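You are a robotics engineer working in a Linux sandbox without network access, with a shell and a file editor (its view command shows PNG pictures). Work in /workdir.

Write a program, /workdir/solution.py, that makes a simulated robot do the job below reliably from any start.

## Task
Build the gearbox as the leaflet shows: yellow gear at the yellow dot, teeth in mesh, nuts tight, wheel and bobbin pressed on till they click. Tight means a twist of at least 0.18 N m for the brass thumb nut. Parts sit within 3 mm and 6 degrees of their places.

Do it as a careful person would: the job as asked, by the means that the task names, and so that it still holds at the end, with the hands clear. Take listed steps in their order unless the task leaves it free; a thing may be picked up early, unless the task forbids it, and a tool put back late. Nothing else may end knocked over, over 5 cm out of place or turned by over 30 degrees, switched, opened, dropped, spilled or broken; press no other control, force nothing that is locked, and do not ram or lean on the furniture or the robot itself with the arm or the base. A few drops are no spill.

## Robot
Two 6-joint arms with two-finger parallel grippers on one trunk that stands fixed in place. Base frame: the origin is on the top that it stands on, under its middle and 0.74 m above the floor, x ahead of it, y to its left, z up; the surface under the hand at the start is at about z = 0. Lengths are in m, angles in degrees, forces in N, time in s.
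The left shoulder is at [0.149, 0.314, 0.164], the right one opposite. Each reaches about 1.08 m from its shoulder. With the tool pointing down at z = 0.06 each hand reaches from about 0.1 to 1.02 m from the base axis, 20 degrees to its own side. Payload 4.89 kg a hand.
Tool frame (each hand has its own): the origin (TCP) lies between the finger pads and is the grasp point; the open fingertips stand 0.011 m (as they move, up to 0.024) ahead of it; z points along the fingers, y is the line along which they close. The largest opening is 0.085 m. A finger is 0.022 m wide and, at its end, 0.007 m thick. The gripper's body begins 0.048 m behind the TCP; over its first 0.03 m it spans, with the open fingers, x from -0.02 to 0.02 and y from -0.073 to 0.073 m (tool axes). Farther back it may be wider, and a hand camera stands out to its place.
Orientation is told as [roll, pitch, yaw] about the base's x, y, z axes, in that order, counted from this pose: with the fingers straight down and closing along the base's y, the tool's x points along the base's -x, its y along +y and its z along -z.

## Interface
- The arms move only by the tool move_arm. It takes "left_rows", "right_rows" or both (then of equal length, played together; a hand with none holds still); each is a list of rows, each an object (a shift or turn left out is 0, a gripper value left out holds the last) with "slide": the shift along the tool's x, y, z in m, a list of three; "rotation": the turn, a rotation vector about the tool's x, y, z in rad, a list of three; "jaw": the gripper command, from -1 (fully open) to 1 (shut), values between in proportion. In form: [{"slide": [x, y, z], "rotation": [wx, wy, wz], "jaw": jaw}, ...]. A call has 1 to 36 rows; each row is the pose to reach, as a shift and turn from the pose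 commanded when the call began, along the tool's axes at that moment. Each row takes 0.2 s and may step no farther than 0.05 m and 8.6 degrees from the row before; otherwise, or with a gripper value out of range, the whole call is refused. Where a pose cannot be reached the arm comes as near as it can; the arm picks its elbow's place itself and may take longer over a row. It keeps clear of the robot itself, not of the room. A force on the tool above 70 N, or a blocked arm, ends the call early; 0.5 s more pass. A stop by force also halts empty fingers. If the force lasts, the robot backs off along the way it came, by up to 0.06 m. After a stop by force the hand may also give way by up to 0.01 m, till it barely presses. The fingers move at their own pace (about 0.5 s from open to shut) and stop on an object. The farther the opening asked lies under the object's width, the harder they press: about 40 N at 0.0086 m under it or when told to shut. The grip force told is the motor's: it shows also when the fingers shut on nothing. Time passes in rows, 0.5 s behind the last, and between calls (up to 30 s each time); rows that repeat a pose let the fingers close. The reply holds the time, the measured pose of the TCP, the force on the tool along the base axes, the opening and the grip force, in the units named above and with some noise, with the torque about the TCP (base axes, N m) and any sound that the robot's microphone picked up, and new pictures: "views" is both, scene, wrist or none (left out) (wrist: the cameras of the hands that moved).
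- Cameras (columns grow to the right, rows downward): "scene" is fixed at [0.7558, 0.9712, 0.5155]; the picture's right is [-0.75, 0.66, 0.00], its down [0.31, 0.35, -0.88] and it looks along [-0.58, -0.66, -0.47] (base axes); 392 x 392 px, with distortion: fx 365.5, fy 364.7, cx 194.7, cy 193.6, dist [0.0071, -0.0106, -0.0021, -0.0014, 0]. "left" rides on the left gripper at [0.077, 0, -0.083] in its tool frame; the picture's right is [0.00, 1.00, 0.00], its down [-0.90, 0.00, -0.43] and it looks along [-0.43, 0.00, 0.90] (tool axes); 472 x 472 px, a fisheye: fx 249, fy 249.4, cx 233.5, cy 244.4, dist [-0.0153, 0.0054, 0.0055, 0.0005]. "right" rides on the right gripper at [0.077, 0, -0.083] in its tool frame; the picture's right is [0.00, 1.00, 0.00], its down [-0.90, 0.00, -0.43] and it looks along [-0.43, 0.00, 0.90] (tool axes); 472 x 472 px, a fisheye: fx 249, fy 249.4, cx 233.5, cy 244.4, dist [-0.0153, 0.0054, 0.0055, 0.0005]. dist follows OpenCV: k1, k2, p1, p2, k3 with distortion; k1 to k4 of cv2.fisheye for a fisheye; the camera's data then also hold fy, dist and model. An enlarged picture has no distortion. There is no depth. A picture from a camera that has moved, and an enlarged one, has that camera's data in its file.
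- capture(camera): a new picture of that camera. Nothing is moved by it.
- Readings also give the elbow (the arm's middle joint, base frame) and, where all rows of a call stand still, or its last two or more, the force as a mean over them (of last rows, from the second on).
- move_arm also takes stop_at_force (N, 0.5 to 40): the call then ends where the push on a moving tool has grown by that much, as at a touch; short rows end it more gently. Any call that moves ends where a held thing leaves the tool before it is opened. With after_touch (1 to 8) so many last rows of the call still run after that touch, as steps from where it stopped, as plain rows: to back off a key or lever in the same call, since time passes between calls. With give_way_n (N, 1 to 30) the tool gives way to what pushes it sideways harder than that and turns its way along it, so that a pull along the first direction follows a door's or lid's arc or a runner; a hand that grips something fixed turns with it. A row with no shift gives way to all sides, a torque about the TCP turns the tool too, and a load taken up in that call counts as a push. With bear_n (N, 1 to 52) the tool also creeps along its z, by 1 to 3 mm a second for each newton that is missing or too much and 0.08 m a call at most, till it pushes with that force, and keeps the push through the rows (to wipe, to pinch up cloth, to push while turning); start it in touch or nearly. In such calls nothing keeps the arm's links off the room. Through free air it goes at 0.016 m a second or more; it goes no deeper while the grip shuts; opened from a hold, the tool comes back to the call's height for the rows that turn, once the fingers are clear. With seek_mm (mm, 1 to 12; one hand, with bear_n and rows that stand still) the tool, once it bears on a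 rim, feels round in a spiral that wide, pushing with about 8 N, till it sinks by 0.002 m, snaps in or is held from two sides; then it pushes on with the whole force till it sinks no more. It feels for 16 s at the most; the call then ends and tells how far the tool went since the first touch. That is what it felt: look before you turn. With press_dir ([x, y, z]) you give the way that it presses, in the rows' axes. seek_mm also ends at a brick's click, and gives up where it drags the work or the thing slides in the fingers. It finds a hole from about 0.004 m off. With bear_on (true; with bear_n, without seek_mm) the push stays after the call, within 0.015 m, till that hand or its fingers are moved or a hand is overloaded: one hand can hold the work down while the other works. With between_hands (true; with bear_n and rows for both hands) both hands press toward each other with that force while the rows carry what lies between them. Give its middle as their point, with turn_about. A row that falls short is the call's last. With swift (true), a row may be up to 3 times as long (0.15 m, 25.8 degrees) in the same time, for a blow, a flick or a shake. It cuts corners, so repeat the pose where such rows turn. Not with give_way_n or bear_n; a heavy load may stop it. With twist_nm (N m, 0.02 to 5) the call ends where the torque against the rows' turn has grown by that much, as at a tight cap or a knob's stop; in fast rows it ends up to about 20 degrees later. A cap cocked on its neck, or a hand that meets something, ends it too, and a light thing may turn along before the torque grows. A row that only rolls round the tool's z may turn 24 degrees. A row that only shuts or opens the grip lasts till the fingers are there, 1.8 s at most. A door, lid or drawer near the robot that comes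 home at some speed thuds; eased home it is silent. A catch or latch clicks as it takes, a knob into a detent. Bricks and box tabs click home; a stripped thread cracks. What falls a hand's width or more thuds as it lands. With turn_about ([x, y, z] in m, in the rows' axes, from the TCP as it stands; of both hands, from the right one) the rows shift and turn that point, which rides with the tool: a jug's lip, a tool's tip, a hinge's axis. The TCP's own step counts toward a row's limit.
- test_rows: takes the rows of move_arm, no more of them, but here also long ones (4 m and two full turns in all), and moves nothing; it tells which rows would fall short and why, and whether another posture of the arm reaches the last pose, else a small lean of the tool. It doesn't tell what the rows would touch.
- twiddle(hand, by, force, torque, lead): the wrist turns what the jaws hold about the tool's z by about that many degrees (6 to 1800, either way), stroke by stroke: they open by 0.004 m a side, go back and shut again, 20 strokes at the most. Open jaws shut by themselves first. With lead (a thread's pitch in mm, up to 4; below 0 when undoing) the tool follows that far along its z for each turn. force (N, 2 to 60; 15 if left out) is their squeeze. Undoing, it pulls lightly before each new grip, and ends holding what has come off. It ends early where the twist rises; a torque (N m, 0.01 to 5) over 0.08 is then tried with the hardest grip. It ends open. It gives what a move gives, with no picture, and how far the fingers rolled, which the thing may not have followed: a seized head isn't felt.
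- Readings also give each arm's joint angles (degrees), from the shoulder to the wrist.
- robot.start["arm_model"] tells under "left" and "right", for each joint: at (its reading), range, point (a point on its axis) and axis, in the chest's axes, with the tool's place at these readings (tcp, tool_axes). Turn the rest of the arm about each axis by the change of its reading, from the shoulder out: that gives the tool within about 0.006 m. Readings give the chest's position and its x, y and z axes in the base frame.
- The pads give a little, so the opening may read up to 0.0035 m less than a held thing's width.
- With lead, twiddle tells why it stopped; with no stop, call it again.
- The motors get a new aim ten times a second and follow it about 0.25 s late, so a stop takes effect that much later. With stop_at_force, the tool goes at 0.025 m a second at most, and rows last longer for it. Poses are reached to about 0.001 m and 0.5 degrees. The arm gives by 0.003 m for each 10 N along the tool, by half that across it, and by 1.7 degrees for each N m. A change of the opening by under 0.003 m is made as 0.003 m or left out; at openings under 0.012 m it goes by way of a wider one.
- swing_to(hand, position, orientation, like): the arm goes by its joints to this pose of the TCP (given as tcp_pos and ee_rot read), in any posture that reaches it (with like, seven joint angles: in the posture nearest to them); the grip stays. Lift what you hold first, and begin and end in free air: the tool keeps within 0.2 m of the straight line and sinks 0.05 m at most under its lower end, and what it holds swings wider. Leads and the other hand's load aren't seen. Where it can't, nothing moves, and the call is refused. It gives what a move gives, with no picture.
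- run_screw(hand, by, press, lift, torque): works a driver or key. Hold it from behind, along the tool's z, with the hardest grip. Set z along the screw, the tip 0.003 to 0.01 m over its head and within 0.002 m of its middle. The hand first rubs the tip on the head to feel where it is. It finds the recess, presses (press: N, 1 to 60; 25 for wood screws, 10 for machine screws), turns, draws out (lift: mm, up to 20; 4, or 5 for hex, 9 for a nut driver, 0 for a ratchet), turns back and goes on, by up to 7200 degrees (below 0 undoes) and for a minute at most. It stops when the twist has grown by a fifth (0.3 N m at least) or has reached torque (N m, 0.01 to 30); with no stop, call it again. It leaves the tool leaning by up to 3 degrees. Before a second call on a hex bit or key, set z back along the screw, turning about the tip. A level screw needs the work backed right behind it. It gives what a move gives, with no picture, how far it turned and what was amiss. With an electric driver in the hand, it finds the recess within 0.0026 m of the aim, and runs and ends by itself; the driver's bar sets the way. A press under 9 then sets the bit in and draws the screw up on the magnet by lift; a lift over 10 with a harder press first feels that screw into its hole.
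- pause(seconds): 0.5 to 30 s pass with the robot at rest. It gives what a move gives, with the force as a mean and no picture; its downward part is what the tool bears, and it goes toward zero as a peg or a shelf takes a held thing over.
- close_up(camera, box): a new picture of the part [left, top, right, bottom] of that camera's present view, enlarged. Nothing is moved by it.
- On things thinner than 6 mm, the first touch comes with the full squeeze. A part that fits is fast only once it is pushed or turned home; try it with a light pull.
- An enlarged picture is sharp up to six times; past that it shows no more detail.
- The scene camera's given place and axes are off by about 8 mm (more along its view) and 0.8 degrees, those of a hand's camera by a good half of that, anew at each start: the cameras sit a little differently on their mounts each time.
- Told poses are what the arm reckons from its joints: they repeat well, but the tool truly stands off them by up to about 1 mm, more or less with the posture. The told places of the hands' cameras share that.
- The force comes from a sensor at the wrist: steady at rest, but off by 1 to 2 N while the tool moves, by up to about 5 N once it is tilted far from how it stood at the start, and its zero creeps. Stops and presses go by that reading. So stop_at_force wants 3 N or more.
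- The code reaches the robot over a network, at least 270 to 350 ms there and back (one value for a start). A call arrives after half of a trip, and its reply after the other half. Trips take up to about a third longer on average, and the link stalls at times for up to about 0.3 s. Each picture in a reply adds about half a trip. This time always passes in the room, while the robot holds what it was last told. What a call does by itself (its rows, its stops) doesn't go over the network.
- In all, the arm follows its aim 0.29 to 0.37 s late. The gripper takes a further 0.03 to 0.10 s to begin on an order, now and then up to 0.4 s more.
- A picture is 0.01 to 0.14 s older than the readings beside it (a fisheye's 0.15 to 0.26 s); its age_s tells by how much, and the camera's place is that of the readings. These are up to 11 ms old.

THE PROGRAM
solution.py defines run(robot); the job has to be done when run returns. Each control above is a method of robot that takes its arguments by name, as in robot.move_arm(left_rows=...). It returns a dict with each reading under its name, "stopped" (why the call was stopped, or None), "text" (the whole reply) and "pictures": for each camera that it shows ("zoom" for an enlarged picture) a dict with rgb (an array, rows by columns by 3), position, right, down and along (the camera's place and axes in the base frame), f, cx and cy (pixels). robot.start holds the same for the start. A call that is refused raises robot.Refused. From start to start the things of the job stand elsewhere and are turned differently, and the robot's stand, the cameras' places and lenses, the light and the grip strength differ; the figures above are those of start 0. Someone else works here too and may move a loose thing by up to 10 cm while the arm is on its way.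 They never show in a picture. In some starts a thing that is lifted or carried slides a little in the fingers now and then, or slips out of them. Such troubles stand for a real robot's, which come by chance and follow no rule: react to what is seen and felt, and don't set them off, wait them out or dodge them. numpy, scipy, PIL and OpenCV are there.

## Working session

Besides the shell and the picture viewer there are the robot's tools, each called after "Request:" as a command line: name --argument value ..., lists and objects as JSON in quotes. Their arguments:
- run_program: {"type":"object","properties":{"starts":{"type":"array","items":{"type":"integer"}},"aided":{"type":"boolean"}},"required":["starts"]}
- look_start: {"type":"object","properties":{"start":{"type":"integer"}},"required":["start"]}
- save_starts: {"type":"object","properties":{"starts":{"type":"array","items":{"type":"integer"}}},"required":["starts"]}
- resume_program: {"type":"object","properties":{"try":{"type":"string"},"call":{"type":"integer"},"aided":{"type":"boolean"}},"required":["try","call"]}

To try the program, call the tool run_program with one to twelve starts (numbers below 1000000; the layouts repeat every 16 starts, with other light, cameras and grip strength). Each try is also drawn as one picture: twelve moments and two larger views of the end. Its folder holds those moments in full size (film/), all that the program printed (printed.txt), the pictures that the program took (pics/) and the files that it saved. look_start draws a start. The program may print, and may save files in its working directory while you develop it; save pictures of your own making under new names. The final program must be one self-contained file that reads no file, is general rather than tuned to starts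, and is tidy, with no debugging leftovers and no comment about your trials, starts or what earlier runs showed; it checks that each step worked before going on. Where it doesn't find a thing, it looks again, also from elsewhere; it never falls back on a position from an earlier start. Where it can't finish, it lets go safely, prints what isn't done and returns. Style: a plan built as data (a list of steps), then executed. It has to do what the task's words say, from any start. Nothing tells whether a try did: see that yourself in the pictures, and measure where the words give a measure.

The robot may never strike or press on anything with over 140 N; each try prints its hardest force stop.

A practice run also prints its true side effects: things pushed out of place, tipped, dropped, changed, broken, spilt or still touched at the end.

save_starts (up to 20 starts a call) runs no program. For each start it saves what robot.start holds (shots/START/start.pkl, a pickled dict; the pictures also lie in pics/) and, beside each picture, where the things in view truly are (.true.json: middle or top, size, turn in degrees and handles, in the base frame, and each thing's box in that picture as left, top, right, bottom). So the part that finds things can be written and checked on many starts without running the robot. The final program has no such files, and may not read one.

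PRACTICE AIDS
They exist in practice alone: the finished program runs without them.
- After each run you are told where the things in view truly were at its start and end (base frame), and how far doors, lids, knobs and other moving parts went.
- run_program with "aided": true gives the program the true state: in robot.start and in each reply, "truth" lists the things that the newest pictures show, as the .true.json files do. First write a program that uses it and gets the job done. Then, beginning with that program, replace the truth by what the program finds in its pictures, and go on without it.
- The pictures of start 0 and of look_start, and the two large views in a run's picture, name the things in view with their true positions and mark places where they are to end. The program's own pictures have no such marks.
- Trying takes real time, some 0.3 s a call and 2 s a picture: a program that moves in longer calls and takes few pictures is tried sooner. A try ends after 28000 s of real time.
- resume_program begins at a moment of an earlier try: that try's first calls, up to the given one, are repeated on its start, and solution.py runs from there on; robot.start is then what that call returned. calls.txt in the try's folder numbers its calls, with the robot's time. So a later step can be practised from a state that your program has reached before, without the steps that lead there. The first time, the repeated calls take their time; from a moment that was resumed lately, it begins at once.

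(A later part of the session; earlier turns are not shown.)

```bash
cd /workdir; cat src/d_arm.py
```

```text
# ------------------------------------------------------------------------------- room and arms

TRUNK = [Thing(Shape([block(100, 56, 0, 110, (-15, 0))]), pose()),
         Thing(Shape([drum(35, 0, 850)]), pose((-10, 0, 100), turn('y', -12.7)))]
COLUMN = Shape([drum(76, -164, 66)])


class Room:
    """What is known of the things round the robot."""

    def __init__(self):
        self.fixed = list(TRUNK)
        self.board = None
        self.base = None
        self.loose = []
        self.fitted = {}

    def things(self, but=None):
        things = self.fixed + self.loose
        if self.board is not None:
            things += [Thing(BOARD, self.board), Thing(RACK, self.board), Thing(LEAFLET, self.board @ LEAFLET_ON_BOARD)]
        if self.base is not None:
            things += [Thing(BASE, self.base)] + self.fitted_things(but)
        return things

    def fitted_things(self, but=None):
        return [Thing(step.part, self.base @ place) for step, place in self.fitted.items() if step is not but]

    def forget(self, thing):
        self.loose = [other for other in self.loose if other is not thing]

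    def ground(self, points):
        """The height of the top on which a thing at each of these places would lie."""
        heights = np.full(points.shape[:-1], self.board[2, 3])
        for shape, frame in [(BOARD, self.board), (RACK, self.board), (BASE, self.base)] + self.fitted_things():
            local = carry(inverse(frame), points)
            for prism in (prism for prism in shape.prisms if prism.radius > 15):
                local[..., 2] = prism.box[:, 2].mean()
                heights = np.maximum(heights, np.where(prism.distance(local) < 0, frame[2, 3] + prism.high, -np.inf))
        return heights

    def sunk(self, points):
        """How deep the deepest of these points would lie in the table or the board."""
        local = carry(inverse(self.board), points)
        return -min(local[:, 2].min(), BOARD.distance(local).min())

    def clearance(self, centres, radii, yielding=()):
        """For each row of balls, how far it stays from the table and from the things on it,
        of which the `yielding` ones may be eased aside a little."""
        free = centres[..., 2] - (0 if self.board is None else self.board[2, 3])
        for thing in self.things():
            give = 9 * any(thing is other for other in yielding)
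            free = np.minimum(free, thing.shape.distance(carry(inverse(thing.pose), centres)) + give)
        return (free - radii).min(-1)


class Arm:
    """One arm with its hand and camera."""

    WRIST, WRIST_LINK, SIDEWAYS, UPPER_ARM, FOREARM = 242, 100, 134, 425, 392
    ROW_TURN = 7.5

    def __init__(self, robot, side, room):
        self.robot, self.side, self.room = robot, side, room
        self.reading = dict(robot.start)
        self.foot = 1000 * np.add(robot.start['chest position'], robot.start['arm_model'][side]['point'][0])
        self.outward = np.sign(self.foot[1])
        self.camera = Camera(robot.start['pictures'][side], self.tool)
        self.first_view = View(robot.start['pictures'][side], self.camera, self.tool, self.gap)
        self.aim = self.tool
        self.load = None
        self.shunned = []
        self.clicks = 0
        self.tare = self.upward_force
        room.fixed.append(Thing(COLUMN, pose(self.foot)))

    # Readings

    @property
    def tool(self):
        return pose(1000 * np.array(self.reading[self.side + '_tcp_pos']),
                    turn('xyz', self.reading[self.side + '_ee_rot']) @ FINGERS_DOWN)

    @property
    def gap(self):
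        return 1000 * self.reading[self.side + '_finger_gap']

    @property
    def upward_force(self):
        return self.reading[self.side + '_force'][2]

    @property
    def held(self):
        """The part in the hand, where it is in the room."""
        return Thing(self.load.shape, self.tool @ self.load.pose)

    def hang(self):
        """How far the fingertips or the load stand ahead of the TCP."""
        ahead = carry(self.load.pose, self.load.shape.vertices)[:, 2].max() if self.load else 0
        return max(ahead, tip_reach(self.gap))

    def fits(self, part):
        """Whether the opening is that of a grip on this part."""
        return -4.5 < self.gap - part.width < 2.5

    def call(self, control, **arguments):
        try:
            reply = getattr(self.robot, control)(**arguments)
        except self.robot.Refused as refusal:
            raise Trouble(f'{control} was refused: {refusal}')
        self.reading.update(reply)
        self.clicks += any(sound in str(reply.get('heard')) for sound in ('snap', 'click'))
        if self.load and ('left the tool' in (reply.get('stopped') or '') or self.gap < 4):
            name, self.load = self.load.shape.name, None
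            raise Trouble(f'the {name} slipped out of the fingers')
        return reply

    # What the arm can do

    def swing(self, tools):
        """The heading of the plane in which the arm folds, and how far out in it the wrist lies."""
        wrist = backed(tools, self.WRIST)[..., :3, 3] - self.foot
        out = np.sqrt(np.maximum(length(wrist[..., :2]) ** 2 - self.SIDEWAYS ** 2, 0))
        return wrap(heading(wrist) + self.outward * np.degrees(np.arctan2(self.SIDEWAYS, out))), out

    def posture(self, tools):
        """For each pose: whether the joints allow it, the roll of the wrist, and points on the links."""
        swing, out = self.swing(tools)
        ahead, aside = compass(swing), -self.outward * compass(swing + 90)
        link = unit(self.outward * np.cross(aside, tools[:, :3, 2]))
        wrist = backed(tools, self.WRIST)[:, :3, 3]
        knuckle = wrist - self.WRIST_LINK * link
        far, high = dot(knuckle - self.foot, ahead), knuckle[:, 2] - self.foot[2]
        span = np.hypot(far, high)
        rise = np.arctan2(high, far) + np.arccos(np.clip(
            (span ** 2 + self.UPPER_ARM ** 2 - self.FOREARM ** 2) / (2 * self.UPPER_ARM * span), -1, 1))
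        elbow = self.foot + self.UPPER_ARM * (np.cos(rise)[:, None] * ahead + np.sin(rise)[:, None] * UP)
        roll = np.degrees(np.arctan2(-dot(tools[:, :3, 1], link), -dot(tools[:, :3, 0], link)))
        allowed = ((out > 50) & (span > 175) & (span < 795) & (np.degrees(rise) < 140)
                   & (np.abs(swing) < 165) & (np.abs(roll) < 168))
        forearm = knuckle - 127 * aside
        links = np.stack([wrist, knuckle, (knuckle + forearm) / 2, forearm, 0.75 * forearm + 0.25 * elbow], 1)
        bones = [(self.foot * [1, 1, 0], self.foot, 65), (self.foot, self.foot + 138 * aside[:, None], 60),
                 (self.foot + 138 * aside[:, None], (elbow + 138 * aside)[:, None], 55)]
        hand = hand_balls(60)
        balls = np.concatenate([carry_each(tools, hand[:, :3]), links], 1)
        radii = np.r_[hand[:, 3], 50, 45, 45, 45, 40]
        for start, end, radius in bones:
            allowed &= (off_line(balls, start, end) - radii - radius).min(1) > 30
        return allowed, roll, links

    def clearance(self, tools, gap=None, laden=True, yielding=()):
        """How far hand, load and wrist stay from everything at each pose; below 0 where it is out of reach."""
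        balls = hand_balls(self.gap if gap is None else gap)
        if laden and self.load:
            outline = self.load.shape.points[::1 + len(self.load.shape.points) // 60]
            balls = np.vstack([balls, np.c_[carry(self.load.pose, outline), np.zeros(len(outline))]])
        allowed, _, links = self.posture(tools)
        centres = np.concatenate([carry_each(tools[allowed], balls[:, :3]), links[allowed]], 1)
        free = np.full(len(tools), -100.0)
        free[allowed] = self.room.clearance(centres, np.r_[balls[:, 3], [60] * links.shape[1]], yielding)
        return free

    def effort(self, tools):
        """What it costs to go to each pose: the way there, and much more if the like has failed before."""
        rolls = self.posture(np.concatenate([self.tool[None], tools]))[1]
        cost = apart(tools, self.tool)[0] / 5 + np.abs(rolls[1:] - rolls[0]) + tilt_of(tools @ spun(180, 'x'))
        for failed in self.shunned:
            distance, angle = apart(tools, failed)
            cost += 1000 * ((distance < 25) & (angle < 35))
        return cost

    # Routes

    def polar(self, tool):
        """A pose in the terms in which the arm moves best: swing, reach, height, lean and roll."""
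        swing, out = self.swing(tool)
        rotation = turn('z', -swing) @ tool[:3, :3] @ FINGERS_DOWN
        lean = lean_of(rotation[:, 2])
        return np.array([swing, out, tool[2, 3], *lean.as_rotvec()[:2], heading(lean.inv().apply(rotation[:, 0]))])

    def from_polar(self, rows):
        swing, out, height, lean_x, lean_y, roll = rows.T
        lean = pose(rotation=Rotation.from_rotvec(np.c_[lean_x, lean_y, 0 * roll]).as_matrix())
        tools = spun(swing) @ lean @ facings(roll)
        wrist = self.foot + out[:, None] * compass(swing) - self.outward * self.SIDEWAYS * compass(swing + 90)
        tools[:, :3, 3] = wrist + self.WRIST * tools[:, :3, 2]
        tools[:, 2, 3] = height
        return tools

    def in_rows(self, path, pace):
        """Thins a finely drawn path out to the poses of rows."""
        distance, angle = apart(path[1:], path[:-1])
        cost = np.cumsum(np.maximum(distance / pace, angle / self.ROW_TURN))
        marks = np.linspace(0, cost[-1], int(np.ceil(cost[-1] - 0.01)) + 1)[1:]
        return path[1:][np.minimum(np.searchsorted(cost, marks), len(cost) - 1)]

    def route(self, goal):
        """A free way to the goal, up, across and down, if need be with the hand upright between; else None."""
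        start, end = self.polar(self.aim), self.polar(goal)
        margin = np.clip(self.clearance(np.array([self.tool, goal])).min() - 1, -50, 10)
        for upright, height in itertools.product(([], [1], [2], [1, 2]), (85, 110, 140, 190, 250, 320)):
            corners = np.array([start, start, end, end])
            corners[1:3, 2] = np.maximum(corners[1:3, 2], self.hang() + height)
            corners[upright, 3:5] = 0
            up, across, down = (self.from_polar(np.linspace(a, b, 961)) for a, b in zip(corners, corners[1:]))
            if (self.clearance(across[::16]).min() > 14 and self.clearance(np.r_[up[::40], down[::40]]).min() > margin
                    and np.abs(np.diff(self.posture(np.r_[up, across, down][::16])[1])).max() < 90):
                return np.concatenate([self.in_rows(up, 30), self.in_rows(across, 42), self.in_rows(down, 20)])
        return None

    # Moves

    def play(self, poses, gap=None, **options):
        """Takes the tool through these poses, a row each, and gives the last reply."""
        for first in range(0, len(poses), 20):
            steps = inverse(self.aim) @ poses[first:first + 20]
            rows = [{'slide': list(step[:3, 3] / 1000), 'rotation': list(Rotation.from_matrix(step[:3, :3]).as_rotvec())}
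                    for step in steps]
            if gap is not None:
                rows[0]['jaw'] = float(np.clip(1 - gap / 42.5, -1, 1))
            reply = self.call('move_arm', **{self.side + '_rows': rows}, **options)
            self.aim = self.aim @ steps[-1]
            if reply['stopped'] or 'bear_n' in options or apart(self.aim, self.tool)[0] > 4:
                self.aim = self.tool
                break
        return reply

    def line(self, goal, pace):
        """The poses on the straight way to the goal, `pace` mm apart."""
        distance, angle = apart(self.aim, goal)
        count = int(max(distance / pace, angle / self.ROW_TURN)) + 1
        return np.array([part_way(self.aim, goal, (k + 1) / count) for k in range(count)])

    def arrive(self, poses, gap=None):
        """Plays the poses, lets the tool settle and makes sure that it got there."""
        stopped = self.play(np.concatenate([poses, poses[-1:]]), gap)['stopped']
        distance, angle = apart(self.tool, poses[-1])
        if stopped or distance > 4 or angle > 3:
            self.shunned.append(poses[-1])
            raise Trouble(f'a move did not arrive ({stopped or "it fell short"})')
        # The tool scatters round the commanded pose, so its readings on average tell where that is.
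        self.aim = part_way(self.aim, self.tool, 0.3)
        self.tare = self.upward_force

    def move(self, goal, pace=25):
        self.arrive(self.line(goal, pace))

    def travel(self, goals, costs, gap=None):
        """Goes to the cheapest of the goals to which there is a free way, and tells which that was."""
        for index in np.argsort(costs)[:25]:
            route = self.route(goals[index]) if np.isfinite(costs[index]) else None
            if route is not None:
                self.arrive(np.concatenate([route, goals[index][None]]), gap)
                return index
        raise Trouble('there is no free way to where the hand is needed')

    def feel(self, goal, force, pace=4):
        """Goes straight toward the goal till the tool meets this force; tells whether it did."""
        return bool(self.play(self.line(goal, pace), stop_at_force=force)['stopped'])

    def work_in(self):
        """Bears down, then feels round in ever wider spirals, till the load sinks in; tells whether it did."""
        start, down = self.tool, [float(-part) for part in self.aim[2, :3]]
        for options in ({'bear_n': 13}, {'bear_n': 9, 'seek_mm': 2.5}, {'bear_n': 9, 'seek_mm': 5}):
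            self.play(np.array([self.aim] * 6), press_dir=down, **options)
            if self.tool[2, 3] < start[2, 3] - 4:
                return True
            self.play(np.array([raised(start, 3)] * 3))
        return False

    def set_gap(self, gap):
        self.play(self.aim[None], gap)

    def weigh(self):
        """Lifts the load a little; if more than a loose part comes along, puts it back."""
        start = self.aim
        self.play(raised(start, np.array([2, 4, 4, 4])))
        if self.tare - self.upward_force > 3.5:
            self.play(self.line(start, 2))
            name, self.load = self.load.shape.name, None
            raise Trouble(f'the {name} does not come free')

    def rise(self, height):
        """Goes straight up, if need be, till fingertips and load are at least this high."""
        self.aim = self.tool
        if self.load:
            self.weigh()
        lack = height - (self.aim[2, 3] - self.hang())
        if lack > 1:
            self.move(raised(self.aim, lack), 15)

    def park(self):
        goals = pose(self.foot * [1, 1, 0] + (340, self.outward * 130, 350)) @ facings(np.arange(-90, 91, 30))
        self.travel(goals, self.effort(goals))

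    # Pictures

    def look_from(self, point, distance, yaw=None, pitch=0, unlike=()):
        """Aims the camera at a point: if it can, with this yaw and pitch and not as the views `unlike` did."""
        goals = pose(point) @ facings(np.arange(0, 360, 15) + (yaw or 0), (-20, 0, 12, 25, 40))
        goals = goals @ pose(-carry(self.camera.mount, distance * UP))
        eyes = (goals @ self.camera.mount)[:, :3, 3]
        costs = np.where(self.clearance(goals) > 15, 0, np.inf)
        if yaw is not None:
            costs += 10 * apart(goals, facings(yaw, pitch)[0])[1]
        for view in unlike:
            costs += 30 * np.maximum(36 - between(eyes - point, view.eye - point), 0)
        for _ in range(3):
            with contextlib.suppress(Trouble):
                return self.travel(goals, costs + self.effort(goals))
        raise Trouble('the camera cannot be brought to where it is needed')

    def wide_view(self):
        picture = self.call('capture', camera=self.side)['pictures'][self.side]
        return View(picture, self.camera, self.tool, self.gap)

    def close_view(self, point, radius):
        """An enlarged picture of what lies within this radius of a point."""
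        frame = self.tool @ self.camera.mount
        side = len(self.first_view.rgb) - 1
        half = int(np.clip(self.first_view.focal[0] * np.arctan2(radius, length(point - frame[:3, 3])), 40, 190))
        u, v = (int(value) for value in np.clip(self.first_view.project(point, frame), half, side - half))
        reply = self.call('close_up', camera=self.side, box=[u - half, v - half, u + half, v + half])
        return View(reply['pictures']['zoom'], self.camera, self.tool, self.gap)
```

```bash
cd /workdir; cat src/c_vision.py src/e_find.py
```

```text
# -------------------------------------------------------------------------------------- vision

class Camera:
    """What is known of a hand's camera: its pose in the tool's frame, and its colour cast."""

    def __init__(self, picture, tool):
        axes = Rotation.from_matrix(np.column_stack([picture['right'], picture['down'], picture['along']]))
        self.mount = inverse(tool) @ pose(1000 * np.asarray(picture['position']), axes.as_matrix())
        self.gains = np.ones(3, np.float32)


class View:
    """A picture of a hand's camera, taken with the tool at `tool` and opened to `gap`."""

    def __init__(self, picture, camera, tool, gap):
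        self.camera, self.tool, self.gap = camera, tool, gap
        self.rgb = picture['rgb'].astype(np.float32)
        self.focal = np.array([picture['f'], picture.get('fy', picture['f'])])
        self.centre = np.array([picture['cx'], picture['cy']])
        self.fisheye = picture['dist'] if picture.get('model') == 'fisheye' else None
        self.hand = hand_shape(gap)
        self.slope_maps = {}

    @property
    def frame(self):
        return self.tool @ self.camera.mount

    @property
    def eye(self):
        return self.frame[:3, 3]

    def project(self, points, frame=None):
        local = carry(inverse(self.frame if frame is None else frame), points)
        if self.fisheye is None:
            return self.centre + self.focal * local[..., :2] / np.maximum(local[..., 2:], 1)
        angle = np.arctan2(length(local[..., :2]), local[..., 2])
        bent = angle * (1 + sum(k * angle ** (2 * i + 2) for i, k in enumerate(self.fisheye)))
        return self.centre + self.focal * unit(local[..., :2]) * bent[..., None]

    def scale(self, point):
        """Pixels to the mm at a point."""
        return self.focal[0] / (length(point - self.eye) if self.fisheye is not None
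                                else max(dot(point - self.eye, self.frame[:3, 2]), 1))

    def sees(self, points, others=()):
        """Which points lie in the picture, hidden neither by the hand nor by the other things."""
        pixels = self.project(points)
        seen = ((pixels > 3) & (pixels < np.array(self.rgb.shape[1::-1]) - 4)).all(1)
        seen &= between(points - self.eye, self.frame[:3, 2]) < 56
        for shape, frame in [Thing(self.hand, self.tool), *others]:
            seen[seen] = ~shape.hides(carry(inverse(frame), points[seen]), carry(inverse(frame), self.eye))
        return seen

    def colours(self, points):
        """The colours at a 2-d array of points, freed from the camera's cast."""
        return sample(self.rgb, self.project(points)) * self.camera.gains

    def slopes(self, blur):
        """The colour steps toward the right and downward, at a blur in pixels."""
        blur = max(1.0, round(2 * blur) / 2)
        if blur not in self.slope_maps:
            smooth = cv2.GaussianBlur(self.rgb, (0, 0), blur) * float(2.5 * np.hypot(blur, 1) / 8)
            self.slope_maps[blur] = [cv2.Sobel(smooth, cv2.CV_32F, *order) for order in ((1, 0), (0, 1))]
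        return self.slope_maps[blur]

    def edges(self, shape, frame, others=(), most=2000):
        """A shape's edges in this picture: its points, their pixels and the normals there."""
        points, ways = shape.edges(carry(inverse(frame), self.eye), most)
        seen = self.sees(carry(frame, points), others)
        points, ways = points[seen], ways[seen]
        pixels = self.project(carry(frame, points))
        return points, pixels, unit(self.project(carry(frame, points + 0.2 * ways)) - pixels)[:, ::-1] * [1, -1]


def sample(image, pixels):
    pixels = pixels.astype(np.float32)
    return cv2.remap(image, pixels[..., 0], pixels[..., 1], cv2.INTER_LINEAR, borderMode=cv2.BORDER_REPLICATE)


def firmness(step):
    """How surely a colour step of this size is an edge, from 0 to 1."""
    return step ** 2 / (step ** 2 + 14.0 ** 2)


Match = namedtuple('Match', 'view points pixels normals weights scale')


def match_edges(view, shape, frame, reach, others=()):
    """For each point on the shape's edges, the best edge in the picture within `reach` mm across it."""
    points, pixels, normals = view.edges(shape, frame, others)
    scale = view.scale(frame[:3, 3])
    if not len(points):
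        return Match(view, points, pixels, normals, np.zeros(0), scale)
    offsets = np.linspace(-1, 1, 25) * max(reach * scale, 2)
    probes = pixels[:, None] + offsets[None, :, None] * normals[:, None]
    right, down = (sample(slope, probes) for slope in view.slopes(reach * scale / 6))
    across = length(right * normals[:, None, :1] + down * normals[:, None, 1:])
    along = length(right * normals[:, None, 1:] - down * normals[:, None, :1])
    peaks = (across[:, 1:-1] > across[:, :-2]) & (across[:, 1:-1] >= across[:, 2:])
    merit = peaks * np.maximum(across - along, 0)[:, 1:-1]
    best = (np.sqrt(merit) * (1 - 0.6 * (offsets[1:-1] / offsets[-1]) ** 2)).argmax(1)
    rows = np.arange(len(points))
    before, peak, after = (across[rows, best + k] for k in range(3))
    fine = np.clip(0.5 * (before - after) / np.minimum(before - 2 * peak + after, -1e-6), -1, 1)
    shift = offsets[best + 1] + fine * (offsets[1] - offsets[0])
    return Match(view, points, pixels + shift[:, None] * normals, normals, firmness(merit[rows, best]), scale)


def misfits(match, frame, mount=None):
    """How far, in mm, the shape at this pose lies beside the matched edges."""
    camera = match.view.frame if mount is None else match.view.tool @ mount
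    return dot(match.view.project(carry(frame, match.points), camera) - match.pixels, match.normals) / match.scale


def settle(errors, values, weights, spread):
    """Robust least squares: the values that make errors(values) small, each held near 0 to about 1."""
    weights = weights * min(1.0, 60 / max(weights.sum(), 1)) / 0.25 ** 2
    for _ in range(4):
        now = errors(values)
        slopes = np.column_stack([errors(values + 1e-3 * row) - now for row in np.eye(len(values))]) / 1e-3
        weighted = slopes.T * weights / (1 + (now / spread) ** 2)
        values = values - np.linalg.solve(weighted @ slopes + np.eye(len(values)), weighted @ now + values)
    return values


Fit = namedtuple('Fit', 'pose support')


def fit_pose(views, shape, guess, slack, others=(), about=None, reaches=(2.0, 1.4, 1.0, 0.7)):
    """Fits a shape's edges to the pictures. `slack` tells how far it may shift along and turn about
    the axes of the frame `about`, or else its own. Support is the share of its edges that are found."""
    about = guess if about is None else about
    relative = inverse(about) @ guess
    slack = np.array(slack, float)
    free = np.flatnonzero(slack)

    def placed(values):
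        six = np.zeros(6)
        six[free] = values * slack[free]
        return about @ nudge(six) @ relative

    def errors(values):
        frame = placed(values)
        return np.concatenate([misfits(match, frame) for match in matches])

    found = np.zeros(len(free))
    for reach in reaches:
        matches = [match_edges(view, shape, placed(found), reach, others) for view in views]
        weights = np.concatenate([match.weights for match in matches])
        if len(weights) < 12:
            return Fit(guess, 0.0)
        found = settle(errors, found, weights, reach / 3)
    return Fit(placed(found), float(np.mean(weights * np.exp(-(errors(found) / 0.5) ** 2))))


def search_poses(views, shape, guesses, shifts, grain, others=()):
    """Tries each guessed pose at each shift, `grain` mm apart, and gives the fits, the best first."""
    middle = guesses[0][:3, 3]
    ways = compass(np.arange(12) * 15.0)[:, :2].astype(np.float32)
    scores = np.zeros((len(guesses), len(shifts)))
    for view in views:
        scale = view.scale(middle)
        right, down = view.slopes(grain * scale / 4)
        steps = np.array([length(right * x + down * y) for x, y in ways])
        size = 2 * int(grain * scale / 3) + 1
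        maps = np.array([cv2.dilate(layer, np.ones((size, size), np.uint8))
                         for layer in firmness(np.maximum(steps - 1.5 * np.roll(steps, 6, 0), 0) / 2)])
        maps[:, [0, -1]] = maps[:, :, [0, -1]] = 0
        moves = view.project(middle + shifts) - view.project(middle)
        in_the_way = [other for other in others if not view.sees(carry(guesses[0], shape.points), [other]).all()]
        for row, guess in zip(scores, guesses):
            _, pixels, normals = view.edges(shape, guess, in_the_way, 240)
            u, v = np.clip(np.rint(pixels + moves[:, None]).astype(int), 0, len(maps[0]) - 1).T
            row += maps[np.rint(heading(normals) / 15).astype(int)[:, None] % 12, v, u].sum(0) / (len(u) + 10)
    fits = [Fit(pose(shifts[row.argmax()]) @ guess, row.max() / len(views)) for row, guess in zip(scores, guesses)]
    return sorted(fits, key=lambda fit: -fit.support)


def level_shifts(extent, step):
    line = np.arange(-extent, extent + step / 2, step)
    shifts = grid(line, line).reshape(-1, 3)
    return shifts[length(shifts) <= extent + step / 2]


def ramp(value, low, high):
    return np.clip((value - low) / (high - low), 0, 1)


def likeness(rgb, colour):
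    """How much each pixel looks like a part of this colour, from 0 to 1."""
    r, g, b = np.moveaxis(rgb + 6, -1, 0)
    if colour == 'red':
        return ramp(r / np.maximum(g, b), 1.6, 2.0)
    if colour == 'blue':
        return ramp(b / r, 1.5, 1.9) * ramp(b / g, 1.2, 1.4)
    if colour == 'green':
        return ramp(g / np.maximum(r, b), 1.2, 1.35)
    if colour == 'teal':
        return ramp(np.minimum(g, b) / r, 1.3, 1.7) * ramp(g / b, 0.8, 0.9) * ramp(b / g, 0.75, 0.85)
    if colour == 'yellow':
        return ramp(g / b, 1.7, 2.2) * ramp(g / r, 0.45, 0.55) * ramp(r / g, 0.9, 1.0)
    greyness = np.minimum(np.minimum(r, g), b) / np.maximum(np.maximum(r, g), b)
    return ramp(greyness, 0.78, 0.88) if colour == 'white' else ramp(greyness, 0.72, 0.84)


def humps(image, span):
    """How far each pixel rises above all straight lines through it that are `span` pixels long."""
    levels = []
    for way in compass(np.arange(0, 180, 15))[:, :2]:
        line = np.zeros((span + 1, span + 1), np.uint8)
        x, y = np.rint(span / 2 * (1 + np.outer(np.linspace(-1, 1, 2 * span), way))).astype(int).T
        line[y, x] = 1
        levels.append(cv2.morphologyEx(image, cv2.MORPH_OPEN, line))
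    return image - np.max(levels, 0)


def find_board(views):
    """The kit board's pose, and how well its pattern of wood, grey and teal fits there."""
    cell = 5.0
    points = grid(np.arange(-150, 950, cell), np.arange(-950, 950, cell), 20)
    total, count = np.zeros((2,) + points.shape[:2], np.float32)
    for view in views:
        seen = view.sees(points.reshape(-1, 3)).reshape(count.shape)
        weight = seen / length(points - view.eye) ** 6
        r, _, b = np.moveaxis(view.colours(points) + 6, -1, 0)
        total += weight * np.clip((r - b) / (r + b), -0.2, 0.28) * 1e16
        count += weight * 1e16
    seen = (count > 0).astype(np.float32)
    warmth = total / np.maximum(count, 1e-9)
    line = np.arange(-76, 77) * cell
    best = Fit(np.eye(4), 0.0)
    for yaw in np.arange(0, 360, 2.5):
        local = (grid(line, line) @ turn('z', yaw))[..., :2]

        def patch(centre, half):
            return (np.abs(local - centre) < half).all(-1).astype(np.float32)

        def summed(image, kernel):
            return cv2.filter2D(image, -1, kernel, borderType=cv2.BORDER_CONSTANT)

        window = patch((0, 0), np.add(BOARD_HALF, 35))
        pattern = (patch((0, 0), BOARD_HALF) - patch(BASE_ON_BOARD, (114, 38))
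                   - patch(RACK_ON_BOARD, (60, 14)) - 1.5 * patch(BAR_ON_BOARD, (114, 16)))
        n = summed(seen, window) + 1
        sum_p, sum_w = summed(seen, pattern), summed(warmth, window)
        spread = (summed(seen, pattern ** 2) - sum_p ** 2 / n) * (summed(warmth ** 2, window) - sum_w ** 2 / n)
        score = (summed(warmth, pattern) - sum_p * sum_w / n) / np.sqrt(np.maximum(spread, 1) * window.sum() / n)
        at = np.unravel_index(score.argmax(), score.shape)
        if score[at] > best.support:
            best = Fit(pose(points[at] * [1, 1, 0], turn('z', yaw)), float(score[at]))
    return best


def calibrate(views, poses, others):
    """Corrects the camera's mount so that the poses at which the views show the base become one."""
    camera, told = views[0].camera, views[0].camera.mount
    slack = np.array([5, 5, 5, 0.6, 0.6, 0.6, 30, 30, 0.5, 0, 0, 5])
    guess = pose([*poses[0][:2, 3], PLATE_TOP], turn('z', heading(poses[0][:3, 0])))

    def errors(values):
        mount, base = told @ nudge((values * slack)[:6]), guess @ nudge((values * slack)[6:])
        return np.concatenate([misfits(match, base, mount) for match in matches])

    found = np.zeros(12)
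    for reach, spread in ((1.0, 10), (1.0, 1), (1.0, 0.4), (0.7, 0.3)):
        matches = [match_edges(view, BASE, frame, reach, others) for view, frame in zip(views, poses)]
        weights = np.concatenate([match.weights for match in matches])
        found = settle(errors, found, weights, spread)
        camera.mount = told @ nudge((found * slack)[:6])
        poses = [guess @ nudge((found * slack)[6:])] * len(views)
    return Fit(poses[0], float(np.mean(weights * np.exp(-(errors(found) / 0.5) ** 2))))


# ------------------------------------------------------------------------------- finding parts

def find_base(view, guess, others):
    """The base's pose in one picture, near the guess and either way round."""
    guesses = combined(guess, spun([0, 180]), spun(np.arange(-4.5, 4.6, 1.5)))
    rough = search_poses([view], BASE, guesses, level_shifts(24, 1.5), 3, others)[0]
    return fit_pose([view], BASE, rough.pose, (5, 5, 5, 0, 0, 2), others, reaches=(3, 2, 1.2, 0.8))


class Overview:
    """Wide pictures of the board and the table round it, redrawn as seen from straight above."""

    CELL = 2.0
    # A grey part shows as a patch shorter than so many cells; bright and dark ones count by these weights.
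    GREYS = {'white': (18, 1, 0.6), 'black': (30, 0, 1), 'steel': (44, 1, 1)}

    def __init__(self, views, room):
        self.views = views
        self.points = carry(room.board, grid(np.arange(-520, 520, self.CELL), np.arange(-420, 260, self.CELL)))
        ground = room.ground(self.points)
        self.points[..., 2] = ground + 8
        self.weights = [unit(view.eye - self.points)[..., 2] ** 8 for view in views]
        self.leave_out([thing for thing in room.things() if thing.shape is not BOARD])
        table = np.vstack([view.colours(self.points)[(weight > 0.2) & (ground < BOARD_TOP / 2)]
                           for view, weight in zip(views, self.weights)])
        grey = np.median(unit(table + 1), 0)
        views[0].camera.gains *= grey.mean() / grey
        self.maps = [view.colours(self.points) for view in views]
        self.cluttered = ground > BOARD_TOP + 5

    def leave_out(self, things):
        """Takes from each map what these things hide in it, with a margin."""
        for view, weight in zip(self.views, self.weights):
            seen = view.sees(self.points.reshape(-1, 3), things).reshape(weight.shape)
            weight *= cv2.erode(seen.astype(np.uint8), np.ones((7, 7)))

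    def marks(self, rgb, colour):
        """How much each cell of one map stands out as a part of this colour."""
        like = likeness(rgb, colour)
        if colour not in self.GREYS:
            return np.maximum(like - cv2.medianBlur((255 * like).astype(np.uint8), 75) / 255, 0)
        span, if_bright, if_dark = self.GREYS[colour]
        shade = np.log(cv2.GaussianBlur(rgb[..., 2], (0, 0), 0.7) + 12)
        marks = if_bright * ramp(humps(shade, span), 0.03, 0.2) + if_dark * ramp(humps(-shade, span), 0.1, 0.6)
        return like * marks * np.where(self.cluttered, 0.3, 1)

    def places(self, colour, count):
        """The likeliest places for a part of this colour, the best first."""
        def blurred(image):
            return cv2.GaussianBlur(image.astype(np.float32), (0, 0), 6 / self.CELL)

        salience = (sum(blurred(self.marks(rgb, colour) * weight) for rgb, weight in zip(self.maps, self.weights))
                    / (sum(blurred(weight) for weight in self.weights) + 0.2))
        places = []
        while len(places) < count and salience.max() > 0.04:
            labels = cv2.connectedComponents((salience > 0.5 * salience.max()).astype(np.uint8))[1]
            patch = labels == labels.flat[salience.argmax()]
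            places.append(np.average(self.points[patch], 0, salience[patch]))
            salience[cv2.dilate(patch.astype(np.uint8), np.ones((11, 11))) > 0] = 0
        return places


def spins_of(part, pace):
    """The turns about its axis that make a part look different, `pace` mm apart at its rim."""
    return spun(np.linspace(0, part.period, 1 + int(np.radians(part.period) * part.extent / pace), endpoint=False))


def standing_ways(part):
    """The ways in which a part may stand on an end."""
    return combined(spun([0] if part.even or part is BAR else [0, 180], 'y'), spins_of(part, 2.5))


def lying_ways(part):
    """The ways in which a part may lean or lie."""
    if part is BAR:
        return combined(spins_of(part, 5), np.r_[spun([-6, 6], 'y'), spun([-20, 20], 'x')])
    tilts = np.arange(15, 91 if part.even else 136, 15)
    leans = [combined(spun(np.arange(0, 360, 30 if tilt < 30 else 15)), spun(tilt, 'y')) for tilt in tilts]
    return combined(np.concatenate(leans), spins_of(part, 5))


def resting(part, turns, place):
    """The poses of a part so turned, with its middle over `place` and its lowest point at that height."""
    frames = pose(place) @ turns @ pose(-part.middle)
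    return raised(frames, place[..., 2] + 0.4 - carry_each(frames, part.vertices)[..., 2].min(1))


def colour_share(views, part, frame):
    """How much of the part at this pose has the part's colour in the pictures."""
    inner = np.vstack([0.7 * prism.vertices + 0.3 * prism.box.mean(0) for prism in part.prisms])
    return float(np.mean([likeness(view.colours(carry(frame, inner)[None]), part.colour) for view in views]))


def recognise(views, part, turns, place, room):
    """The best pose of a part that lies near a place, turned in about one of these ways."""
    others = room.things()
    heights = np.arange(-min(15, place[2] + 2), 15.1, 2.5)
    shifts = (level_shifts(12, 2)[:, None] + np.outer(heights, UP)).reshape(-1, 3)
    slack = (3, 3, 3, 8, 8, 4 if part.period else 0)
    best = Fit(None, 0.0)
    for rough in search_poses(views, part, resting(part, turns, place), shifts, 2.2, others)[:8]:
        fit = fit_pose(views, part, rough.pose, slack, others, rough.pose @ pose(part.middle), (3, 2, 1.4, 1, 0.7))
        sunk = part is not AXLE and room.sunk(carry(fit.pose, part.vertices)) > 3
        support = fit.support * ramp(colour_share(views, part, fit.pose), 0.05, 0.3)
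        if support > best.support and not sunk:
            best = Fit(fit.pose, support)
    return best


def levelled(views, part, fit, room):
    """The pose of a part as standing exactly on an end, if the pictures bear that out; else as it was fitted."""
    flipped = pose(part.height * UP, turn('x', 180)) if tilt_of(fit.pose) > 90 else np.eye(4)
    frame = fit.pose @ flipped
    level = min(room.board[2, 3] + np.array(LEVELS), key=lambda z: abs(z - frame[2, 3]))
    if tilt_of(frame) < 12 and abs(level - frame[2, 3]) < 2.5:
        upright = pose([*carry(frame, part.middle)[:2], level], turn('z', heading(frame[:3, 0])))
        level_fit = fit_pose(views, part, upright @ flipped, (1, 1, 0, 0, 0, 2 if part.period else 0), room.things())
        if level_fit.support > 0.85 * fit.support:
            frame = level_fit.pose @ flipped
    return frame if part.even else frame @ flipped


def identify(views, parts, place, room):
    """Which of the parts lies near a place, and how; and the support for that."""
    found, best = None, 0.0
    for ways in (standing_ways, lying_ways):
        for part in parts:
            fit = recognise(views, part, ways(part), place, room)
            if fit.support > best:
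                found, best = Thing(part, levelled(views, part, fit, room)), fit.support
        if best > 0.45 and abs(found.pose[2, 2]) > 0.9999:
            break
    return found, best
```

```bash
cd /workdir; cat src/f_grip.py; sed -n 1,250p src/g_job.py
```

```text
# --------------------------------------------------------------------------------------- grips
# A grip is a pose of the tool in the part's frame.

def opening_for(part):
    return part.width + 13


def grip_yaws(part):
    return np.arange(0, 360, min(part.period or 15, 180))


def straight_grips(thing):
    """The grips along a part's axis from above, with which it is fitted, and their costs."""
    part = thing.shape
    grips = pose((part.tips + tip_reach(part.width)) * UP) @ facings(grip_yaws(part))
    # Fingers that close level do not have to lift or press the part to centre it.
    return grips, 300 * np.abs((thing.pose @ grips)[:, 2, 1])


def ways_down(part, loads):
    """For each pose of a part in the tool's frame and each pitch of the tool: what it costs to
    put the part down so, and how far above the table it has to be let go."""
    tools = facings(0, PITCHES)
    hand = hand_balls(part.width)
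    hand_low = (carry_each(tools, hand[:, :3])[..., 2] - hand[:, 3]).min(1)
    frames = combined(tools, loads)
    part_low = (frames[:, 2, :3] @ part.vertices.T).min(1) + frames[:, 2, 3]
    fall = np.maximum(part_low.reshape(len(tools), -1) - hand_low[:, None] + 1.2, 0).T
    lean = tilt_of(frames).reshape(len(tools), -1).T
    if part.even:
        lean = np.minimum(lean, 180 - lean)
    cost = np.select([lean < part.rights + 3] + [np.abs(lean - rest) < 4 for rest in part.rests],
                     [lean] + [rest ** 2 / 12 for rest in part.rests], 1500 + 5 * lean)
    return np.where(fall < 6, cost + 25 * fall + PITCHES ** 2 / 60, np.inf), fall


def slanted_grips(thing):
    """The grips at any slant to a part's axis, and their costs with what has to follow them."""
    part, frame = thing
    _, low, high = part.band
    yaws = grip_yaws(part)
    if 6 < tilt_of(frame) < 174:
        yaws = heading(np.cross(UP, frame[:3, 2]) @ frame[:3, :3]) + np.array([90, -90])
    tip = tip_reach(part.width)
    slants = facings(yaws, np.arange(-180, 180, 5))
    slants = slants[tilt_of(frame @ slants) > 115]
    offsets = pose([(x, 0, depth - tip) for x in (-6, -3, 0, 3, 6) for depth in (0, 1.5, 3, 5, 7, 10)])
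    heights = np.linspace(low, high, 3 if high - low < 20 else 5)[1:-1]
    grips = combined(pose(np.outer(heights, UP)), slants, offsets)
    x, _, z = np.moveaxis(carry_each(inverse(grips), np.outer(np.arange(low + 0.25, high, 0.5), UP)), -1, 0)
    hold = ((np.abs(x) < PAD_HALF_WIDTH - 0.5) & (z < tip - 0.5) & (z > tip - PAD_LENGTH)).sum(1) / 2
    hand = hand_balls(part.width)
    lowest = (carry_each(frame @ grips, hand[:, :3])[..., 2] - hand[:, 3]).min(1)
    useful = (hold > 3.5) & (lowest > carry(frame, part.vertices)[:, 2].min())
    grips, hold = grips[useful], hold[useful]
    slant = 180 - tilt_of(grips)
    restaging = 100 + ways_down(part, inverse(grips))[0].min(1)
    return grips, np.where(slant < part.slant, slant ** 2 / 30, restaging) + 900 / hold

# ------------------------------------------------------------------------------------- the job

class Job:
    HOVER = 12  # how far over its mouth a held part is measured
    CLEAR = 122  # a height above all of the gearbox
    TRIES = 8

    def __init__(self, robot):
        self.room = Room()
        self.arms = [Arm(robot, side, self.room) for side in ('left', 'right')]
        self.last_seen = None
        self.done = []

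    # Finding things

    def find_kit(self):
        views = [arm.first_view for arm in self.arms]
        board = find_board(views)
        for place, arm in itertools.product([(450, 350, 0), (600, 250, 0), (350, 600, 0)], self.arms):
            if board.support > 0.42:
                break
            arm.look_from(np.multiply(place, [1, arm.outward, 1]), 500)
            views.append(arm.wide_view())
            board = find_board(views)
        if board.support < 0.35:
            raise Trouble('the kit board was not found')
        self.room.board = board.pose
        self.room.base = board.pose @ pose((*BASE_ON_BOARD, PLATE_TOP))
        self.arm, idle = sorted(self.arms, key=lambda arm: length(arm.foot - self.room.base[:3, 3]))
        idle.park()

    def measure_base(self):
        """Looks at the base from all round, which gives both its pose and that of the camera on its mount."""
        guess, others, views, fits = self.room.base, self.room.fitted_things(), [], []
        for x, yaw, pitch, distance in ((-70, 0, 0, 200), (70, 0, 0, 200), (0, 0, 25, 300), (0, 90, 0, 250),
                                        (70, 180, 0, 200), (-70, 180, 0, 200), (0, 180, 25, 220)):
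            self.arm.look_from(carry(guess, (x, 0, 0)), distance, heading(guess[:3, 0]) + yaw, pitch)
            view = self.arm.close_view(carry(guess, (x / 2, 0, 0)), 150)
            fit = find_base(view, guess, others)
            if fit.support > 0.3:
                views.append(view)
                fits.append(fit)
        alike = [[k for k, other in enumerate(fits) if apart(other.pose, fit.pose)[1] < 5] for fit in fits]
        chosen = max(alike, key=len, default=[])
        if len(chosen) < 3:
            raise Trouble('the base was not found')
        base = calibrate([views[k] for k in chosen], [fits[k].pose for k in chosen], others)
        if base.support < 0.3:
            raise Trouble('the base could not be measured')
        self.room.base = base.pose

    def follow_base(self):
        """Measures anew where the base stands, since work on it can push it along."""
        base, views = self.room.base, []
        for x, yaw in ((-70, 0), (70, 180)):
            self.arm.look_from(carry(base, (x, 0, 0)), 220, heading(base[:3, 0]) + yaw)
            views.append(self.arm.close_view(carry(base, (x / 2, 0, 0)), 150))
        others = self.room.fitted_things() + ([self.arm.held] if self.arm.load else [])
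        rough = search_poses(views, BASE, base @ spun(np.arange(-6, 6.1, 1.5)), level_shifts(24, 1.5), 3, others)[0]
        fits = [fit_pose(views, BASE, guess, (3, 3, 0, 0, 0, 1), others) for guess in (base, rough.pose)]
        fit = max(fits, key=lambda fit: fit.support)
        if fit.support > 0.3:
            self.room.base = fit.pose

    def inspect(self, place, parts):
        """Looks closely at a place from two sides, or more if in doubt, and notes which of the parts lies there."""
        place = np.array([*place[:2], self.room.ground(place)])
        radius = max(part.extent for part in parts) + 20
        middle = place + min(max(part.height for part in parts) / 2, 20) * UP
        views, found, best = [], None, 0.0
        while len(views) < 2 or (len(views) < 4 and 0.38 < best < 0.52):
            self.arm.look_from(middle, max(190, 1.8 * radius), unlike=views)
            views.append(self.arm.close_view(middle, radius))
            if len(views) > 1:
                thing, support = identify(views[-2:], parts, place, self.room)
                if support > best:
                    found, best = thing, support
        found = [found] if best > 0.45 else []
        self.room.loose += found
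        return found

    def stock(self, part):
        return [thing for thing in self.room.loose if thing.shape is part]

    def missing(self, part):
        """How many parts of a kind are still needed and not known to lie anywhere."""
        return sum(step.part is part and step not in self.room.fitted for step in PLAN) - len(self.stock(part))

    def overview(self, y, yaw):
        views = []
        for x in (-330, -165, 0, 165, 330):
            with contextlib.suppress(Trouble):
                self.arm.look_from(carry(self.room.board, (x, y, 0)), 300, heading(self.room.board[:3, 0]) + yaw, 25)
            views.append(self.arm.wide_view())
        return Overview(views, self.room)

    def take_stock(self, y, yaw, spare):
        """Looks over the table from along the line y of the board, then closely at what may be missing parts."""
        overview = self.overview(y, yaw)
        for colour in ('teal', 'red', 'blue', 'green', 'yellow', 'steel', 'black', 'white'):
            parts = [part for part in PARTS if part.colour == colour and self.missing(part) > 0]
            places = overview.places(colour, sum(map(self.missing, parts)) + spare) if parts else []
            if AXLE in parts:
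                places = list(carry(self.room.board, RACK_HOLES))[:self.missing(AXLE)] + places
            for place in places:
                wanted = [part for part in parts if self.missing(part) > 0]
                if wanted and all(length((middle_of(thing) - place)[:2]) > 14 for thing in self.room.loose):
                    with contextlib.suppress(Trouble):
                        overview.leave_out(self.inspect(place, wanted))

    def search(self, parts):
        """Takes stock from one side after another, till none of these parts is missing."""
        for y, yaw, spare in ((20, 90, 1), (-120, 0, 3), (-40, 180, 6)):
            if any(self.missing(part) > 0 for part in parts):
                self.take_stock(y, yaw, spare)

    # Handling parts

    def choose_grips(self, thing):
        """The grips of a thing that the hand can take, their costs, the poses from which they begin, and the
        opening. Where it lies in a crowd, the fingers open less and may ease its neighbours aside."""
        arm, part = self.arm, thing.shape
        neighbours = [other for other in self.room.loose if other is not thing]
        manners = (opening_for(part), []), (part.width + 6, []), (part.width + 6, neighbours)
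        for (gap, yielding), kind in itertools.product(manners, (straight_grips, slanted_grips)):
            grips, costs = kind(thing)
            tools = thing.pose @ grips
            costs = costs + arm.effort(tools) / 4 + (180 - tilt_of(tools)) ** 2 / 60
            costs[~arm.posture(tools)[0]] = np.inf
            order = np.argsort(costs)[:min(np.isfinite(costs).sum(), 1500)]
            grips, costs, tools = grips[order], costs[order], tools[order]
            depth = tip_reach(part.width) - carry_each(inverse(grips), part.vertices)[..., 2].min(1)
            hovers = tools @ pose(np.outer(-depth - 18, UP))
            free = np.min([arm.clearance(tools, part.width + 5, yielding=yielding),
                           arm.clearance(tools, gap, yielding=yielding),
                           arm.clearance((tools + hovers) / 2, gap, yielding=yielding),
                           arm.clearance(hovers, gap) - 4], 0)
            costs = np.where(free > 0.8, costs + 30 / np.maximum(free, 0.8) + arm.effort(hovers) / 4, np.inf)
            if costs.min(initial=np.inf) < (250 if kind is straight_grips else np.inf):
                return grips, costs, hovers, gap
        raise Trouble(f'the {part.name} lies where the hand cannot take it')

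    def pick(self, thing):
        arm, part = self.arm, thing.shape
        self.last_seen = middle_of(thing)
        try:
            grips, costs, hovers, gap = self.choose_grips(thing)
            choice = arm.travel(hovers, costs, gap)
        finally:
            self.room.forget(thing)
        view, others = arm.close_view(middle_of(thing), part.extent + 12), self.room.things()
        rough = search_poses([view], part, [thing.pose], level_shifts(12, 1), 1.5, others)[0].pose
        fit = fit_pose([view], part, rough, (1, 1, 0, 0, 0, 0), others, pose(middle_of(thing)))
        if fit.support < 0.35 or apart(fit.pose, thing.pose)[0] > 3.5:
            raise Trouble(f'the {part.name} is no longer where it was seen')
        goal = fit.pose @ grips[choice]
        arm.feel(goal, 6)
        if apart(arm.tool, goal)[0] > 2.5:
            arm.shunned.append(hovers[choice])
            arm.move(hovers[choice])
            raise Trouble(f'the fingers met something on their way to the {part.name}')
        arm.set_gap(0)
        if not arm.fits(part):
            raise Trouble(f'the fingers did not close on the {part.name}')
        arm.load = Thing(part, inverse(arm.tool) @ fit.pose)
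        arm.weigh()
        arm.move(raised(arm.aim, 20), 10)

    def spare_places(self, part):
        """Bare spots on the table beside the board, each with a yaw at which the hand can tilt both ways there."""
        spots = carry(self.room.board, grid(np.arange(-440, 441, 40), np.arange(-240, 41, 40)).reshape(-1, 3))
        spots = spots[self.room.clearance(spots[:, None] + 200 * UP, 0) > 100]
        probes = spots[:, None] + 8 * UP + np.r_[[0 * UP], (part.extent + 35) * compass(np.arange(0, 360, 20))]
        places = combined(pose(spots[self.room.clearance(probes, 0) > 7]), spun(np.arange(0, 360, 30)))
        tilted = combined(raised(places, 40), facings(0, (-45, 0, 45)))
        return places[(self.arm.clearance(tilted, opening_for(part), laden=False) > 0).reshape(-1, 3).all(1)]

    def set_down(self):
        """Puts the held part on a bare spot, as near to upright as the grip allows, and looks how it lies."""
        arm, part = self.arm, self.arm.load.shape
        costs, falls = (column[0] for column in ways_down(part, arm.load.pose[None]))
        ways = [way for way in np.argsort(costs)[:4] if np.isfinite(costs[way])]
        places = self.spare_places(part)
        if not ways or not len(places):
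            raise Trouble(f'the {part.name} cannot be put down')
        costs, falls = np.tile(costs[ways], len(places)), np.tile(falls[ways], len(places))
        spots = np.repeat(places[:, :3, 3], len(ways), 0)
        turns = pose(rotation=combined(places, facings(0, PITCHES[ways]), arm.load.pose)[:, :3, :3])
        goals = resting(part, turns, spots + np.outer(falls, UP)) @ inverse(arm.load.pose)
        hovers = raised(goals, 25)
        free = np.minimum(arm.clearance(goals, opening_for(part), laden=False), arm.clearance(hovers) - 14)
        costs = (4 * costs + arm.effort(hovers) + length(spots - self.room.base[:3, 3]) / 2
                 + 200 * (length(spots - self.last_seen) < 50))
        choice = arm.travel(hovers, np.where(free > 0.3, costs, np.inf))
        self.measure_load()
        lowest = carry(arm.held.pose, part.vertices)[:, 2].min() - 0.4
        arm.feel(raised(arm.aim, spots[choice, 2] - lowest + (falls[choice] or -2)), 4)
        self.last_seen = middle_of(arm.held)
        arm.load = None
        arm.set_gap(opening_for(part))
        arm.move(raised(backed(arm.aim, part.height), 12), 12)
        self.inspect(self.last_seen, [part])

    def measure_load(self):
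        """Finds how the part sits in the fingers, in which it may have slid or swung."""
        arm, (part, held) = self.arm, self.arm.held
        views, others = [arm.close_view(middle_of(arm.held), part.extent + 15)], self.room.things()
        axes, spin = arm.tool[:3, :3], 2 if part.period else 0
        pivot = pose(carry(held, (part.tips + 4) * UP), axes)
        rough = search_poses(views, part, [held], level_shifts(3, 0.5) @ axes.T, 1, others)[0].pose
        fit = fit_pose(views, part, rough, (1.5, 1, 0.3, 0.4, 1, spin), others, pivot, (1.2, 0.8, 0.6))
        if fit.support < 0.5 or abs(dot(fit.pose[:3, 3] - held[:3, 3], axes[:, 0])) > 1.4:
            swings = pivot @ spun(np.arange(-42, 43, 3), 'y') @ inverse(pivot) @ held
            slides = grid(np.arange(-10, 11), np.arange(-5, 18)).reshape(-1, 3)[:, [0, 2, 1]] @ axes.T
            fits = [fit_pose(views, part, rough.pose, (2, 1, 4, 0.4, 4, spin), others, pivot)
                    for rough in search_poses(views, part, swings, slides, 1.5, others)[:4]]
            fit = max([fit] + fits, key=lambda fit: fit.support)
        if fit.support > 0.3:
            arm.load = Thing(part, inverse(arm.tool) @ fit.pose)
        return fit.support > 0.3

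    # Fitting parts

    def place_of(self, step, height, spin=0):
        return self.room.base @ pose((step.x, 0, height)) @ spun(spin)

    def on_gearbox(self, frame):
        return inverse(self.room.base) @ frame

    def approaches(self, step):
        """The spins with which the held part can be fitted, the tool's poses above its place, and their costs.
        Gears go on with a tooth toward +x, so that they mesh."""
        arm, part = self.arm, step.part
        across = heading(inverse(arm.load.pose)[:3, 1])
        spins = np.arange(0, 360, part.period) if part.period else np.arange(0, 360, 15) - across
        tools = self.place_of(step, step.mouth + self.HOVER, spins) @ inverse(arm.load.pose)
        seated = raised(tools, step.rest - step.mouth - self.HOVER)
        costs = arm.effort(tools) + 400 * np.abs(self.on_gearbox(tools)[:, 0, 1])
        free = np.minimum(arm.clearance(seated, opening_for(part), laden=False), arm.clearance(tools))
        return spins, tools, np.where((free > 0.5) & (180 - tilt_of(arm.load.pose) < part.slant + 3), costs, np.inf)

    def bring(self, step):
        """Fetches the part, grips it anew till it can be fitted, and lines it up over its place."""
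        arm, part = self.arm, step.part
        for _ in range(6):
            if not arm.load:
                self.search([part])
                if not self.stock(part):
```

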